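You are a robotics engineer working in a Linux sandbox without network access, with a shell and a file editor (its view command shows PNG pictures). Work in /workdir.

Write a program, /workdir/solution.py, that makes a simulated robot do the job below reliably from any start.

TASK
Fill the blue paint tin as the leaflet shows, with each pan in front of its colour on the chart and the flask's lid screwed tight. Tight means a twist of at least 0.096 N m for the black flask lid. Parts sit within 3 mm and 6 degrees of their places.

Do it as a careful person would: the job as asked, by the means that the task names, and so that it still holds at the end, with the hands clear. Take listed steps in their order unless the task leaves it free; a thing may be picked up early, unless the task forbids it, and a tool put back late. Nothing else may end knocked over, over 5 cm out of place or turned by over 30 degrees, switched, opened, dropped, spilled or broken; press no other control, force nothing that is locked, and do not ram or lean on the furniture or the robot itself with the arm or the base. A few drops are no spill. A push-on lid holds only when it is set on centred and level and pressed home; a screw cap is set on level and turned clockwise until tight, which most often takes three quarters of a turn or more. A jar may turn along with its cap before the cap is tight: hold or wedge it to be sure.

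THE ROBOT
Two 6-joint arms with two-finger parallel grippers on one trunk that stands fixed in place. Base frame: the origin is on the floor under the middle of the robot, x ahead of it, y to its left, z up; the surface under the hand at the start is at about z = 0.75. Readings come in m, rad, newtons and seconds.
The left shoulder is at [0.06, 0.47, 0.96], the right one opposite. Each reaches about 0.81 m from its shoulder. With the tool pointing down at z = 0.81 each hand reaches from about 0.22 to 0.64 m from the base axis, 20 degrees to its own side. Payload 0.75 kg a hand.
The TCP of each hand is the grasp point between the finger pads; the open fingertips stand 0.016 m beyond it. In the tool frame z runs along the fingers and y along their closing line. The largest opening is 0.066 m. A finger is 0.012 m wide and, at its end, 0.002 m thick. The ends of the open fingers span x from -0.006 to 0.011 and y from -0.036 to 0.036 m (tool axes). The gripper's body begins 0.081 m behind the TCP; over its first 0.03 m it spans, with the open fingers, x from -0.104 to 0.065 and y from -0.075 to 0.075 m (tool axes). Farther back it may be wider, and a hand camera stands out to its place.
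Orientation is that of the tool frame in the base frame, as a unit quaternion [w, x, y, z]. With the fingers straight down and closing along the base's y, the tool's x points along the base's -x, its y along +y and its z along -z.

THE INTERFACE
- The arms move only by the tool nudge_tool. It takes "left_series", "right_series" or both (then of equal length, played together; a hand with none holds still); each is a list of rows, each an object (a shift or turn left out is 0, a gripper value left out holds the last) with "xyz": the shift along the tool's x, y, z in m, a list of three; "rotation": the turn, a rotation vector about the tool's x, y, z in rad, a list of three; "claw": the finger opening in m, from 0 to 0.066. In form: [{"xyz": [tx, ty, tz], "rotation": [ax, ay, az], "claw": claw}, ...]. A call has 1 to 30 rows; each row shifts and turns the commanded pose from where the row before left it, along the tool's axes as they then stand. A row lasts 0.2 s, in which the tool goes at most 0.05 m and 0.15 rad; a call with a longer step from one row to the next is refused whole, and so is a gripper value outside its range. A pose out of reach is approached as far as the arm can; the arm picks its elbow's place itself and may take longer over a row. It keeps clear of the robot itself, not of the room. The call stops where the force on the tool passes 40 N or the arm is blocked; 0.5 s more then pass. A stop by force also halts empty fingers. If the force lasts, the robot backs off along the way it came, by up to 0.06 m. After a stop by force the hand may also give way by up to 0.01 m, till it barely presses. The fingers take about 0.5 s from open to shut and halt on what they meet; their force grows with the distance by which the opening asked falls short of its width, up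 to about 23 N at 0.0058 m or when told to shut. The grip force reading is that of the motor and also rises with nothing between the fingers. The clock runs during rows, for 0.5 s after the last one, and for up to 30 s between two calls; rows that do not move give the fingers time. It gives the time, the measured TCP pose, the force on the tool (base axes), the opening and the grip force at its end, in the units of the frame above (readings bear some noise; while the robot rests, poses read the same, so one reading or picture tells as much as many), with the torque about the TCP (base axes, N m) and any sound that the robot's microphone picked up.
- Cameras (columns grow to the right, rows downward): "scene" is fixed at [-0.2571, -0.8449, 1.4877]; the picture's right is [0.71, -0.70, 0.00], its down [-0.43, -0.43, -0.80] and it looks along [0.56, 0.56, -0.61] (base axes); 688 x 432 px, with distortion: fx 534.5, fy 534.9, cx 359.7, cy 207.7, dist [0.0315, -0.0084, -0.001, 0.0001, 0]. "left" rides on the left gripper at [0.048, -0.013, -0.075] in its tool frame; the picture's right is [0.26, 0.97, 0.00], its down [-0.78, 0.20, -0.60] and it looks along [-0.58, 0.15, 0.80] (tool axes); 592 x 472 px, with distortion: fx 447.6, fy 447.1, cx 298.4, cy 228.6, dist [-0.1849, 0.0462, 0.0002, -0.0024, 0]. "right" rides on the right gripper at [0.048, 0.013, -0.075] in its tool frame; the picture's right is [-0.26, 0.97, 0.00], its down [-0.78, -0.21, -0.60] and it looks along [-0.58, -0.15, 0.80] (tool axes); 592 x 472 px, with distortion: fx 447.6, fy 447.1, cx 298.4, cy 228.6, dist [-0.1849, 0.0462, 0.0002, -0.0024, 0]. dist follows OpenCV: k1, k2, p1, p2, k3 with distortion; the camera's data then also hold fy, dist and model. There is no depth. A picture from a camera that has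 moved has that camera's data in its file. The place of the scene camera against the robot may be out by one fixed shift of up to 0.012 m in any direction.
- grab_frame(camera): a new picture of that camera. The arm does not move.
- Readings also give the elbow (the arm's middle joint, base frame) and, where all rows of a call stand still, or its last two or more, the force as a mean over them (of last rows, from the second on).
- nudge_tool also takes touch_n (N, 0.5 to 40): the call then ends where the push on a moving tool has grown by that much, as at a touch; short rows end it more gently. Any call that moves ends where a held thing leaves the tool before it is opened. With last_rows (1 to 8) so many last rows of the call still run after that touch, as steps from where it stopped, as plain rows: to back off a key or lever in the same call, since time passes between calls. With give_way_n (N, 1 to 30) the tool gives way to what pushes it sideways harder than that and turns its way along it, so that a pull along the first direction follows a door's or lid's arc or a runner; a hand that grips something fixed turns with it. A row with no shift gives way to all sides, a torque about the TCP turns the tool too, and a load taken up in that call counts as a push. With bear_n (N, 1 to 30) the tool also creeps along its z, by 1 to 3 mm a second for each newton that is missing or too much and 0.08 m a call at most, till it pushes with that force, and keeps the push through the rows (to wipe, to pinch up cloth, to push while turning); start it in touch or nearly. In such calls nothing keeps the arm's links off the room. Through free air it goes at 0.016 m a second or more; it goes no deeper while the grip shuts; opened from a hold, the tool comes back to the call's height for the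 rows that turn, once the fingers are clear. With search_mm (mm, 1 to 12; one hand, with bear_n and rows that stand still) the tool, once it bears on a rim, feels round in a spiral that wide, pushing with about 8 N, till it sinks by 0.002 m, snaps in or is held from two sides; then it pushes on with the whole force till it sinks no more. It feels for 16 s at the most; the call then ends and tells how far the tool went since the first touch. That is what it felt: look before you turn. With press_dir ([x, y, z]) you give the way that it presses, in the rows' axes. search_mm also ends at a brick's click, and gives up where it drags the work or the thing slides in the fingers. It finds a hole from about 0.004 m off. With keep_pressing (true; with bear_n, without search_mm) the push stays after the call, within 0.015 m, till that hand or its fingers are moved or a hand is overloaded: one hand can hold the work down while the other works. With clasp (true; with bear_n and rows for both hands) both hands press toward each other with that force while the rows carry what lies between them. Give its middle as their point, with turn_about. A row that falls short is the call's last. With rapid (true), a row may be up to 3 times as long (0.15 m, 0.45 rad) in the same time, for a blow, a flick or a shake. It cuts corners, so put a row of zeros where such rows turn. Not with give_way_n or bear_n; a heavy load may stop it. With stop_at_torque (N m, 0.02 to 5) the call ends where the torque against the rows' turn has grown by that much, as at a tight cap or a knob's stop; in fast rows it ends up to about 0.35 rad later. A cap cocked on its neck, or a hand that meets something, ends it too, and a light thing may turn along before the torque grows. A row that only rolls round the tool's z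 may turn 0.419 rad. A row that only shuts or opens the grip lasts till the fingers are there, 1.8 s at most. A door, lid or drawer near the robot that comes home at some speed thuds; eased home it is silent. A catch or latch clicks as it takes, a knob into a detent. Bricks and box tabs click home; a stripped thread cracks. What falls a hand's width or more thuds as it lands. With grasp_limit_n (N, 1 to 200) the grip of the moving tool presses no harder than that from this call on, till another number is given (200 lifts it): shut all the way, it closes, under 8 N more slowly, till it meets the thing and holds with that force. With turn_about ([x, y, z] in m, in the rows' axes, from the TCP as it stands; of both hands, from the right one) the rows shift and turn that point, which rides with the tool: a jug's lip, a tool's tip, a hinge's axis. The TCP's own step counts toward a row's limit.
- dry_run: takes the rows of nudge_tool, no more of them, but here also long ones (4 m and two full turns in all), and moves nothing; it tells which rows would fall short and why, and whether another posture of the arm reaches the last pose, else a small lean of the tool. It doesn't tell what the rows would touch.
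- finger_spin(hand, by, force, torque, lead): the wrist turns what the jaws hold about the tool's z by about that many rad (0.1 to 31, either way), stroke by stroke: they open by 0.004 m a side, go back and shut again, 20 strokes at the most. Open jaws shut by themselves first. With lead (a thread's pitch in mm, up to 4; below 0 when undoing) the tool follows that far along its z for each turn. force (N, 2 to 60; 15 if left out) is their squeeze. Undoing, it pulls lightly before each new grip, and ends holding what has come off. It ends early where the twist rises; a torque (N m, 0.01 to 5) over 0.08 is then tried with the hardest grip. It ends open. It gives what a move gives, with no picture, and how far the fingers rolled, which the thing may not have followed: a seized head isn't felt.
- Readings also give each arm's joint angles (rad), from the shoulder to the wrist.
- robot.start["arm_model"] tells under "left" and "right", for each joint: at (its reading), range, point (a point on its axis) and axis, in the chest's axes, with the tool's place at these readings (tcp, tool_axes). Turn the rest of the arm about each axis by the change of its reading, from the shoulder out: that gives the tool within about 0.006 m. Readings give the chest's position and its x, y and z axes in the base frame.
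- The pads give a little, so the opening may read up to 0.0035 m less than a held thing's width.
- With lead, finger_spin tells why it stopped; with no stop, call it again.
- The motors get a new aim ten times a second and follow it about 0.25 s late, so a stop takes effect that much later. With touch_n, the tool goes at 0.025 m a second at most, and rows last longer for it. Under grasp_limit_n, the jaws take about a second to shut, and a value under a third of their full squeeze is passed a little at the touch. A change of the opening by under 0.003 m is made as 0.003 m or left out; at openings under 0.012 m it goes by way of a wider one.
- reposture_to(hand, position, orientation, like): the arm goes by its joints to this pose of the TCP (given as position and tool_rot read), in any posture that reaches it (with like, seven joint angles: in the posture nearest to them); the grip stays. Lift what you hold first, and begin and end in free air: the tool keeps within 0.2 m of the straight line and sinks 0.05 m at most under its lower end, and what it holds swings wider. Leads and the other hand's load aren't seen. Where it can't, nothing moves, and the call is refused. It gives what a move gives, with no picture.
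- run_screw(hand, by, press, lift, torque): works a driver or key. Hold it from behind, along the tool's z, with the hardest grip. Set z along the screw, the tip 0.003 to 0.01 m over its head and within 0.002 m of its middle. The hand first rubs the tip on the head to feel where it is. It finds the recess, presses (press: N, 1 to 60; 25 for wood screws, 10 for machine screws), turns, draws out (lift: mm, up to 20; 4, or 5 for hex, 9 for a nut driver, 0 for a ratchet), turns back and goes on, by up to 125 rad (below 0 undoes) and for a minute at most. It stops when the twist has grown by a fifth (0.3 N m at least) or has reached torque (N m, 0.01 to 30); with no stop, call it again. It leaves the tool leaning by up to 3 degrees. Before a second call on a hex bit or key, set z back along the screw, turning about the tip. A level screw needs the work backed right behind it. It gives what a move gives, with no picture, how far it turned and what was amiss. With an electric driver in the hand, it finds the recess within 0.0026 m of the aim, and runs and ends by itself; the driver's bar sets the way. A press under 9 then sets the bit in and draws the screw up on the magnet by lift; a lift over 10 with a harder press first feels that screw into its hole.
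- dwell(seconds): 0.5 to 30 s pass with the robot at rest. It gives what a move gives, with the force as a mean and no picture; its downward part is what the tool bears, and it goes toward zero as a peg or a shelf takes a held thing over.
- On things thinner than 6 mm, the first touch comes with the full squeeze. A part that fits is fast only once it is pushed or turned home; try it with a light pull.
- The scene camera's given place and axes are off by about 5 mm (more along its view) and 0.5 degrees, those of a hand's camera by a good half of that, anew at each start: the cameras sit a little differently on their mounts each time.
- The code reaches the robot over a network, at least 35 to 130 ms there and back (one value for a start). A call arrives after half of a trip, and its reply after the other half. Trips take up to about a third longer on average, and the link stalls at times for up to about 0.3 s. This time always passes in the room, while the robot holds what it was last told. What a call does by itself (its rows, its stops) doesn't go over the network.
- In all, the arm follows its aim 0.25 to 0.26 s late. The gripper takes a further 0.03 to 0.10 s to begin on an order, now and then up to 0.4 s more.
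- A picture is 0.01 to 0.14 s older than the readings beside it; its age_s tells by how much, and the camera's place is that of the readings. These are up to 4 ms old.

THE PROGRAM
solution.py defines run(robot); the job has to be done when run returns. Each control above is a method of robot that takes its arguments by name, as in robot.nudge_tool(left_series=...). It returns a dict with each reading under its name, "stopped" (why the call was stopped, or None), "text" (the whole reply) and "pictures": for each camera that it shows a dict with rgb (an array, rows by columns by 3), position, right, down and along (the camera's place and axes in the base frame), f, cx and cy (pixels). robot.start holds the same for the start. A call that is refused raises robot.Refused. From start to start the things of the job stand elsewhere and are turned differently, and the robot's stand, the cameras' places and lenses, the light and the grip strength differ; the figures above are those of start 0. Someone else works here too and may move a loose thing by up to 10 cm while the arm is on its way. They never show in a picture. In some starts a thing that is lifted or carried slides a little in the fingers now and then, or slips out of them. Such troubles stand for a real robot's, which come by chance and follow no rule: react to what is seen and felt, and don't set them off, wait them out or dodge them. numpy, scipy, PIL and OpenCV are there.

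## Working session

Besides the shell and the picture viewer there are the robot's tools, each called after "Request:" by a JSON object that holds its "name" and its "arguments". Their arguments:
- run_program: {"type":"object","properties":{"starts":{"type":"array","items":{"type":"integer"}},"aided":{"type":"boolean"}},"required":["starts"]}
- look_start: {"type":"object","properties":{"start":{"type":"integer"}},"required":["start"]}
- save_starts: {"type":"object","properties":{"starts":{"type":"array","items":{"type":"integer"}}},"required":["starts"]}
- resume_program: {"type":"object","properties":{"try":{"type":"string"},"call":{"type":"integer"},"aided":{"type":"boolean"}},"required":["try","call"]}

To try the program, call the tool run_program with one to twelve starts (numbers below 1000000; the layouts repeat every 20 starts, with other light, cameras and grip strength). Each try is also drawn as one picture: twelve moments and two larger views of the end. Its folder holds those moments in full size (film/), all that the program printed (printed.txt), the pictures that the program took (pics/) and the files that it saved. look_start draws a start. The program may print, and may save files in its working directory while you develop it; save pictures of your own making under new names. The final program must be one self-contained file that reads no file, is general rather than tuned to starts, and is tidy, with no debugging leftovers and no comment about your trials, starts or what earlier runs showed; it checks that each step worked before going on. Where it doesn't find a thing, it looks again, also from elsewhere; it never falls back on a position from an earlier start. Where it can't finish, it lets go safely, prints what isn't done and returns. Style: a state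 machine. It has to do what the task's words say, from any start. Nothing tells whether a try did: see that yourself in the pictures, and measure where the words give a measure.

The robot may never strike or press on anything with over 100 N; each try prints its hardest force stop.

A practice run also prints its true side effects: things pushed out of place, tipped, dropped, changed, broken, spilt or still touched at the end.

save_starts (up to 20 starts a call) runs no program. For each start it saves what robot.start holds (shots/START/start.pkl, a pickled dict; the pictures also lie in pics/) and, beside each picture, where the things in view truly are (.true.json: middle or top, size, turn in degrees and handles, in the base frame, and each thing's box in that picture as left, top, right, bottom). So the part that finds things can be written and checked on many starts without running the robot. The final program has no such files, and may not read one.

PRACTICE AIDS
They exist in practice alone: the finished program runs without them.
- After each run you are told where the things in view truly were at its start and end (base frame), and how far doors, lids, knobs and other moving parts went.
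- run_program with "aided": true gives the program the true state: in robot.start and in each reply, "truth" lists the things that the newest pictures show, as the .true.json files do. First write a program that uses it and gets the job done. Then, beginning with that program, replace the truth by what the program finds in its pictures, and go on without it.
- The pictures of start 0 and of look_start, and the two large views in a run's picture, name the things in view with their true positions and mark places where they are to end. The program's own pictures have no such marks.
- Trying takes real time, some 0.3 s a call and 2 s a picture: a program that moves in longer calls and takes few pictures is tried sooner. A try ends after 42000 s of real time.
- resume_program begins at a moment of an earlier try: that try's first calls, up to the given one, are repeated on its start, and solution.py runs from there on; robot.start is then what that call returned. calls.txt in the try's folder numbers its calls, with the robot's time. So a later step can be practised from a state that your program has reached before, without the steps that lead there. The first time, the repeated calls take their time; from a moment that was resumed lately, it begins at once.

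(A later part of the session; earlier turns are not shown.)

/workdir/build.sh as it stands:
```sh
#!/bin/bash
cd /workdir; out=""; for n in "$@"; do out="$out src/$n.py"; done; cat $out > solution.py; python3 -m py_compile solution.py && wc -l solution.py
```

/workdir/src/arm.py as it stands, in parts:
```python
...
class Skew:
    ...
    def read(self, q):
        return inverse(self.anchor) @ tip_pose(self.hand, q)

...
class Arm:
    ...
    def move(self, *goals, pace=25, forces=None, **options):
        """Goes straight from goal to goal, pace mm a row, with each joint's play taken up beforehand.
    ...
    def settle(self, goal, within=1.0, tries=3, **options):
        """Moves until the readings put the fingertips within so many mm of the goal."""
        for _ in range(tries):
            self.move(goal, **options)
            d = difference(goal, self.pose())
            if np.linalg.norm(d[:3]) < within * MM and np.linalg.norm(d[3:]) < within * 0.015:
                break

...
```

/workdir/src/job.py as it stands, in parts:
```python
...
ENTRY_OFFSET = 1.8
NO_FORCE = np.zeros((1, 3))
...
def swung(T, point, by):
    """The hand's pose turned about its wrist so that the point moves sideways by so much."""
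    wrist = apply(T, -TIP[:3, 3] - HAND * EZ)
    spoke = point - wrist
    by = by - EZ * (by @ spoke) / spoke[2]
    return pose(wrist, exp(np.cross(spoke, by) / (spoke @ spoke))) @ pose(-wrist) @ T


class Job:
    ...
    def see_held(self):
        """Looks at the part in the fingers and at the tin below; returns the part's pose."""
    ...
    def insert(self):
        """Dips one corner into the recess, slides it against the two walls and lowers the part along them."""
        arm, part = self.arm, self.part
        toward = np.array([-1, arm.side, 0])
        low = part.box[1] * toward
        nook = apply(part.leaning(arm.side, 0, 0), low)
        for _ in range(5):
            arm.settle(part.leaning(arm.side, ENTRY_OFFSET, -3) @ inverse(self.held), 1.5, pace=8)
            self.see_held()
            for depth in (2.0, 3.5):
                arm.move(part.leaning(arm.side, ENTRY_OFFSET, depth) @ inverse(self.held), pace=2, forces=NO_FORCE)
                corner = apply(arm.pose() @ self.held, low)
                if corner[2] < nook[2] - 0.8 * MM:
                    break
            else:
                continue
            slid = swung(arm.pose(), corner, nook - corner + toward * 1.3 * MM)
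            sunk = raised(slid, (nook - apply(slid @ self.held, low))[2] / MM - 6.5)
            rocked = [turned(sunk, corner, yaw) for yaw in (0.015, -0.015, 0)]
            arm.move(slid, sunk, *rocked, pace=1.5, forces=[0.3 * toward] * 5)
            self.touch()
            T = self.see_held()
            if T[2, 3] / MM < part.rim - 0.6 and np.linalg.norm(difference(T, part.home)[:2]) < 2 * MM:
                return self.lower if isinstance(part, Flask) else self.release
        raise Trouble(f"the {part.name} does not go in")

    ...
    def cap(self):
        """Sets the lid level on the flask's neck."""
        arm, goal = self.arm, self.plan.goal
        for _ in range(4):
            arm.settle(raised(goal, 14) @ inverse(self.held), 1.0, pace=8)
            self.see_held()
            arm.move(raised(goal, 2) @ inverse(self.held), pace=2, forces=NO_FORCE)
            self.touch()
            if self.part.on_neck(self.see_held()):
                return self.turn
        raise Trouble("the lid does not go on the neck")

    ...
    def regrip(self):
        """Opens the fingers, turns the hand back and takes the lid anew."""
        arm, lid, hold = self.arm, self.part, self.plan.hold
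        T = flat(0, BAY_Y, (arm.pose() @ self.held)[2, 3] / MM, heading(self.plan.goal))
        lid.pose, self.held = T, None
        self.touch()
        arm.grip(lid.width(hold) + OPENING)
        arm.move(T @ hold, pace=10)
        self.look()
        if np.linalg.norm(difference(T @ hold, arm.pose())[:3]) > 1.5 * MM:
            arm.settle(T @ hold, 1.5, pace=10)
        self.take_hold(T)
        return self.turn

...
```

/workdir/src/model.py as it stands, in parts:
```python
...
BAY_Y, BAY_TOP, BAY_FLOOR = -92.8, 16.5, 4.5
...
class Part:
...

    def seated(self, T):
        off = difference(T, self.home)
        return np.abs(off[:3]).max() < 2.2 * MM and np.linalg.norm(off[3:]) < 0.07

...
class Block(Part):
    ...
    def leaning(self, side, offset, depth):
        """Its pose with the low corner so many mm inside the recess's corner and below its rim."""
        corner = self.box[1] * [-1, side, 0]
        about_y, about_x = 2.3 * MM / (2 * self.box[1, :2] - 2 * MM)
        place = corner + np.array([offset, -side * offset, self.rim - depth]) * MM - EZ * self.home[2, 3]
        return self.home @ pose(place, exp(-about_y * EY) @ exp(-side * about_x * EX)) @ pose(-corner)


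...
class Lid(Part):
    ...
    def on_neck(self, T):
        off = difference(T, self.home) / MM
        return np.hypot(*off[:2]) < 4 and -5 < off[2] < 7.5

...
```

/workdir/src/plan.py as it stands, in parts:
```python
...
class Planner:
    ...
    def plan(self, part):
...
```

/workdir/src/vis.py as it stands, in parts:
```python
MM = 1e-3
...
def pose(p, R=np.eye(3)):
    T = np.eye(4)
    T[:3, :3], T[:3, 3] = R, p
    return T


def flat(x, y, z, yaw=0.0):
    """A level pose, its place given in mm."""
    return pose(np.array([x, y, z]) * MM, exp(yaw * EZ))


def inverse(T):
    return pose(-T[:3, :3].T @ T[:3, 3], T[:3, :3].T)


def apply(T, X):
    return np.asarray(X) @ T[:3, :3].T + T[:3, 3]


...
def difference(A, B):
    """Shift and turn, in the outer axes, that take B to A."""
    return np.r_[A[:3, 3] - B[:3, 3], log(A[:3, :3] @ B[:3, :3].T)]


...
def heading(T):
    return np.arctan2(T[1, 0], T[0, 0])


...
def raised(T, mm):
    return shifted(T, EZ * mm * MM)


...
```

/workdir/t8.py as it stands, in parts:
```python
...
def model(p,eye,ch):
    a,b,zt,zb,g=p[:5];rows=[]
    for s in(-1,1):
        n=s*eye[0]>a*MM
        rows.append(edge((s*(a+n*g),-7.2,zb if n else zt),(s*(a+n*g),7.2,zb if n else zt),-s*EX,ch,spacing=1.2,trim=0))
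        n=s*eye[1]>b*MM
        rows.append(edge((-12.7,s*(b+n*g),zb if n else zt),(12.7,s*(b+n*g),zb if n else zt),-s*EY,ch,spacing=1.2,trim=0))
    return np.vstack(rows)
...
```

```bash
cd /workdir && awk '/PLAN flask lid/{f=1} f' runs/016_start2/printed.txt | grep -v "move 10" | cut -c1-170 | head -60;  awk '/PLAN flask lid/{f=1} f' runs/016_start4/printed.txt | grep -v "move 10"| cut -c1-170 | head -90
```

```text
PLAN flask lid right cost 0.0 tilt 0 final
PICK flask lid
   look 109 right True [ 0.6 -0.7 -0.5  1.5  0.1 -3.9] t 567.2
     fit flask lid 0.98 [ 116.7 -241.4   -0.5    0.2   -0.3    0.2]
     seen [('flask lid', [117, -241, -1])]
   look 110 right False [0. 0. 0. 0. 0. 0.] t 569.2
     fit flask lid 1.0 [ 116.9 -241.1   -0.8    0.3   -0.3    0.2]
     gap 26.9 held [ 0.   0.5 -0.8  0.2 -0.   0. ]
CARRY flask lid
   look 111 right True [ 0.2  0.3 -0.1  0.6 -0.5  1.1] t 575.6
     fit flask lid 0.9 [ -1.7 -91.2  53.5   0.   -0.1   0.4]
     fit flask lid 0.91 [ -1.6 -91.2  53.5  -0.7  -0.1   0.4]
CAP flask lid
     move 8 [-0.9  0.1  0.3 -3.2  0.6  0. ] q3 1.05
   look 112 right True [-0.  -0.2 -0.1 -0.8  0.5  0.4] t 577.3
     fit flask lid 0.91 [ -0.9 -92.8  45.1  -0.2   0.1   0. ]
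     fit flask lid 0.93 [ -0.9 -93.   45.1  -1.5   0.1   0. ]
     move 2 [ 0.   0.1  2.  -1.9 -1.2  1.7] q3 1.06
   look 113 right True [ 0.1 -0.1  0.1 -0.3  0.  -0.2] t 580.0
     fit flask lid 0.91 [  0.1 -92.8  35.2  -0.1  -0.1   0.1]
     fit flask lid 0.91 [  0.1 -92.8  35.2  -0.2  -0.1   0.1]
TURN flask lid
     twists [15. 14. 16. 11. 12. 12. 16. 11. 12. 15. 16. 10.] 12 [   0.7  -91.3   33.7    0.2    0.4 -179.7]
REGRIP flask lid
   look 114 right True [-0.4 -0.4 -0.  -0.2  0.4 -0. ] t 608.9
TURN flask lid
     twists [16. 10. 14. 17. 11. 17. 14. 17. 14. 10. 15. 12. 14. 12.] 24 [   0.8  -91.3   32.1    0.4    0.5 -179.5]
REGRIP flask lid
   look 115 right True [-0.5  0.1 -0.  -0.2  0.4 -1. ] t 639.2
TURN flask lid
     twists [15. 15. 11. 11. 15. 12. 16. 13. 20. 16. 15. 16. 18. 11.] 38 [  0.8 -91.8  29.9  -0.   -0.5 170.3]
REGRIP flask lid
   look 116 right True [-0.3  0.1 -0.  -0.2  0.3 -0.7] t 671.2
TURN flask lid
     twists [11. 12. 17. 18. 16. 18. 11. 17. 17. 19. 27. 30. 54. 51.] 52 [   0.6  -91.4   27.8    0.4    0.5 -179.2]
RELEASE flask lid
   look 117 right True [-0.7 -0.9  0.7 -2.9  0.5  1.9] t 697.2
     fit flask lid 0.95 [   0.   -92.1   31.     0.2   -0.3 -179.2]
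INSPECT None
   look 118 left True [-2.5  1.8 -0.3  1.6  1.4  2.5] t 709.3
     fit yellow pan 1.0 [ 14.9 100.   17.6   0.1  -0.2  -0.3]
     fit orange pan 1.0 [15.1 77.4 17.6 -0.  -0.2  0. ]
     fit red pan 1.0 [14.8 54.7 17.2 -0.1  0.  -0. ]
     fit purple pan 1.0 [15.2 32.1 16.9  0.   0.2 -0.3]
     fit blue pan 1.0 [15.   9.8 17.  -0.   0.1 -0.4]
     fit teal pan 1.0 [ 15.5 -13.4  16.6   0.2   0.3  -0.1]
     fit green pan 1.0 [ 15.4 -35.9  16.5   0.4   0.2   0. ]
     fit brown pan 1.0 [ 15.4 -58.8  16.4   0.5   0.4  -0.6]
     fit brush 1.0 [-24.6  30.5  24.4   0.   -0.    0.1]
     fit flask lid 1.0 [  0.1 -92.8  30.7   0.2   0.1  -0. ]
FINISH None
PLAN flask lid right cost 4.9 tilt 20 final
PICK flask lid
   look 86 right False [0. 0. 0. 0. 0. 0.] t 465.7
     fit flask lid 0.97 [ 101.2 -254.6    0.3    0.3   -0.1  -90. ]
     seen [('flask lid', [101, -255, 0])]
   look 87 right False [0. 0. 0. 0. 0. 0.] t 467.5
     fit flask lid 1.0 [ 101.9 -255.2   -0.8   -0.1    0.5  -90. ]
     gap 26.9 held [ 0.   0.2 -1.4  0.3 -0.   0. ]
CARRY flask lid
   look 88 right True [ 0.1  0.2  0.   0.9 -1.1  0.3] t 475.8
     fit flask lid 0.91 [  1.  -91.1  52.   -0.1  -0.1 -15.1]
     fit flask lid 0.91 [  1.  -91.1  52.   -0.2  -0.1 -15.1]
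CAP flask lid
     move 8 [ 0.5  1.1  0.7  1.8 -3.9 -3.9] q3 1.01
     move 8 [ 0.2 -0.3 -0.5 -0.7 -0.6  1.3] q3 1.01
   look 89 right True [-0.  -0.  -0.   0.3  0.4 -0.1] t 478.4
     fit flask lid 0.94 [  0.3 -93.1  44.4  -0.2  -0.  -14.9]
     fit flask lid 0.96 [  0.2 -93.3  44.6  -1.1   0.1 -14.9]
     move 2 [ 0.5  0.2  1.9 -0.  -2.  -2.5] q3 1.02
   look 90 right True [ 0.1 -0.1 -0.  -0.1  0.1  1.3] t 480.9
     fit flask lid 1.0 [  0.6 -92.7  34.9   0.   -0.1 -15.1]
     fit flask lid 1.0 [  0.6 -92.7  34.9  -0.   -0.1 -15.1]
TURN flask lid
     twists [6. 4. 7. 6. 6.] 5 [  0.2 -91.8  34.9   0.2   0.  -89.8]
REGRIP flask lid
   look 91 right True [-0.2 -0.   0.1  0.1 -0.4 -1. ] t 494.1
TURN flask lid
     twists [ 6.  4.  7.  6.  6. 10.  9. 11.  8.  6.] 10 [ -0.  -91.6  35.4   0.2   0.1 -89.7]
REGRIP flask lid
   look 92 right True [-0.2 -0.3 -0.1 -0.1  0.  -1. ] t 508.8
TURN flask lid
     twists [ 4.  7.  6.  6. 10.  9. 11.  8.  6.  8. 10.  4.  9.  4.] 15 [  0.4 -91.4  35.1   0.3   0.2 -89.6]
REGRIP flask lid
   look 93 right True [-0.3 -0.2 -0.  -0.1 -0.1 -0.2] t 523.5
TURN flask lid
     twists [ 9. 11.  8.  6.  8. 10.  4.  9.  4.  8. 12.  5.  4.  8.] 20 [ -0.3 -91.8  35.   -0.    0.1 -89.7]
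REGRIP flask lid
   look 94 right True [-0.3 -0.  -0.  -0.1 -0.1 -0.4] t 538.1
TURN flask lid
     twists [10.  4.  9.  4.  8. 12.  5.  4.  8.  4. 10.  5. 10.  6.] 25 [ -0.2 -91.8  33.9   0.2  -0.  -90.1]
REGRIP flask lid
   look 95 right True [-0.1 -0.1  0.  -0.1 -0.2 -0.5] t 552.8
TURN flask lid
     twists [ 5.  4.  8.  4. 10.  5. 10.  6. 14.  6.  6.  7. 11.  8.] 31 [ -0.7 -91.6  34.2   0.4  -0.1 -84.7]
REGRIP flask lid
   look 96 right True [-0.5 -0.1 -0.  -0.1 -0.1 -0.1] t 568.3
TURN flask lid
     twists [ 5. 10.  6. 14.  6.  6.  7. 11.  8.  4.  2.  4.  4.  4.] 36 [ -0.6 -90.9  34.4   0.1  -0.1 -89.9]
REGRIP flask lid
   look 97 right True [ 0.   0.   0.  -0.  -0.1  0.1] t 583.0
TURN flask lid
     twists [ 6.  7. 11.  8.  4.  2.  4.  4.  4.  6.  2.  2.  8.  8.] 41 [ -0.4 -90.8  34.3   0.2  -0.  -89.7]
REGRIP flask lid
   look 98 right True [-0.2 -0.5 -0.  -0.1 -0.1 -1.4] t 597.6
TURN flask lid
     twists [ 2.  4.  4.  4.  6.  2.  2.  8.  8.  6.  6.  7.  5. 12.] 46 [  0.3 -91.6  34.2   0.4   0.2 -90.1]
REGRIP flask lid
   look 99 right True [-0.3  0.1  0.   0.  -0.1 -0.9] t 612.3
TURN flask lid
     twists [ 2.  2.  8.  8.  6.  6.  7.  5. 12. -1. 10. 11. 28. 37.] 51 [  0.7 -91.3  34.1   0.2  -0.5 -79.1]
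RELEASE flask lid
   look 100 right True [ 0.7 -1.  -0.5 -3.1 -4.4  1. ] t 624.1
     fit flask lid 0.85 [ -0.1 -92.8  30.5  -0.2  -0.2 -79.1]
INSPECT None
   look 101 left True [-1.2 -0.5  0.1 -1.   1.7 -2.9] t 635.0
     fit yellow pan 1.0 [ 14.9 100.1  17.3   0.1  -0.1  -0.5]
     fit orange pan 1.0 [15.1 77.3 17.4  0.1 -0.1  0.2]
     fit red pan 1.0 [15.1 54.7 17.   0.   0.   0.2]
     fit purple pan 1.0 [15.2 32.6 16.6  0.   0.2  0. ]
     fit blue pan 1.0 [14.8 10.  17.   0.   0.   0. ]
     fit teal pan 1.0 [ 15.2 -12.7  16.7   0.1   0.1   0. ]
     fit green pan 1.0 [ 15.3 -35.4  16.8   0.1   0.1  -0.1]
     fit brown pan 1.0 [ 15.  -58.7  16.5   0.4   0.2  -0. ]
     fit brush 1.0 [-24.9  30.   24.3   0.   -0.    0.1]
     fit flask lid 0.98 [ -0.1 -92.5  31.1   0.1   0.    0. ]
FINISH None
```

```bash
cd /workdir && python3 - <<'E'
p='src/job.py';s=open(p).read()
s=s.replace('''        for _ in range(5):
            arm.settle(part.leaning(arm.side, ENTRY_OFFSET, -3) @ inverse(self.held), 1.5, pace=8)
            self.see_held()
            for depth in (2.0, 3.5):
                arm.move(part.leaning(arm.side, ENTRY_OFFSET, depth) @ inverse(self.held), pace=2, forces=NO_FORCE)
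                corner = apply(arm.pose() @ self.held, low)
                if corner[2] < nook[2] - 0.8 * MM:
                    break
            else:
                continue
            slid = swung(arm.pose(), corner, nook - corner + toward * 1.3 * MM)
''','''        for wider, farther in ((0, 1.3), (0, 1.6), (0.7, 1.3), (0, 2.2), (1.2, 1.8)):
            entry = ENTRY_OFFSET + wider
            arm.settle(part.leaning(arm.side, entry, -3) @ inverse(self.held), 1.5, pace=8)
            self.see_held()
            for depth in (2.0, 3.5):
                arm.move(part.leaning(arm.side, entry, depth) @ inverse(self.held), pace=2, forces=NO_FORCE)
                corner = apply(arm.pose() @ self.held, low)
                if corner[2] < nook[2] - 0.8 * MM:
                    break
            slid = swung(arm.pose(), corner, nook - corner + toward * farther * MM)
''')
s=s.replace('''            if self.part.on_neck(self.see_held()):
                return self.turn
        raise''','''            if self.part.on_thread(self.see_held()):
                return self.turn
        raise''')
s=s.replace('''        T = flat(0, BAY_Y, (arm.pose() @ self.held)[2, 3] / MM, heading(self.plan.goal))
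''','''        T = raised(self.plan.goal, 1.5)
''')
open(p,'w').write(s)
p='src/model.py';s=open(p).read()
s=s.replace('''    def seated(self, T):
        return self.tight''','''    def on_thread(self, T):
        off = difference(T, self.home) / MM
        return np.hypot(*off[:2]) < 2 and off[2] < 6 and T[2, 2] > np.cos(0.06)

    def seated(self, T):
        return self.tight''')
open(p,'w').write(s)
E
./build.sh kin vis model arm find plan job devlog
```

```text
1584 solution.py
```

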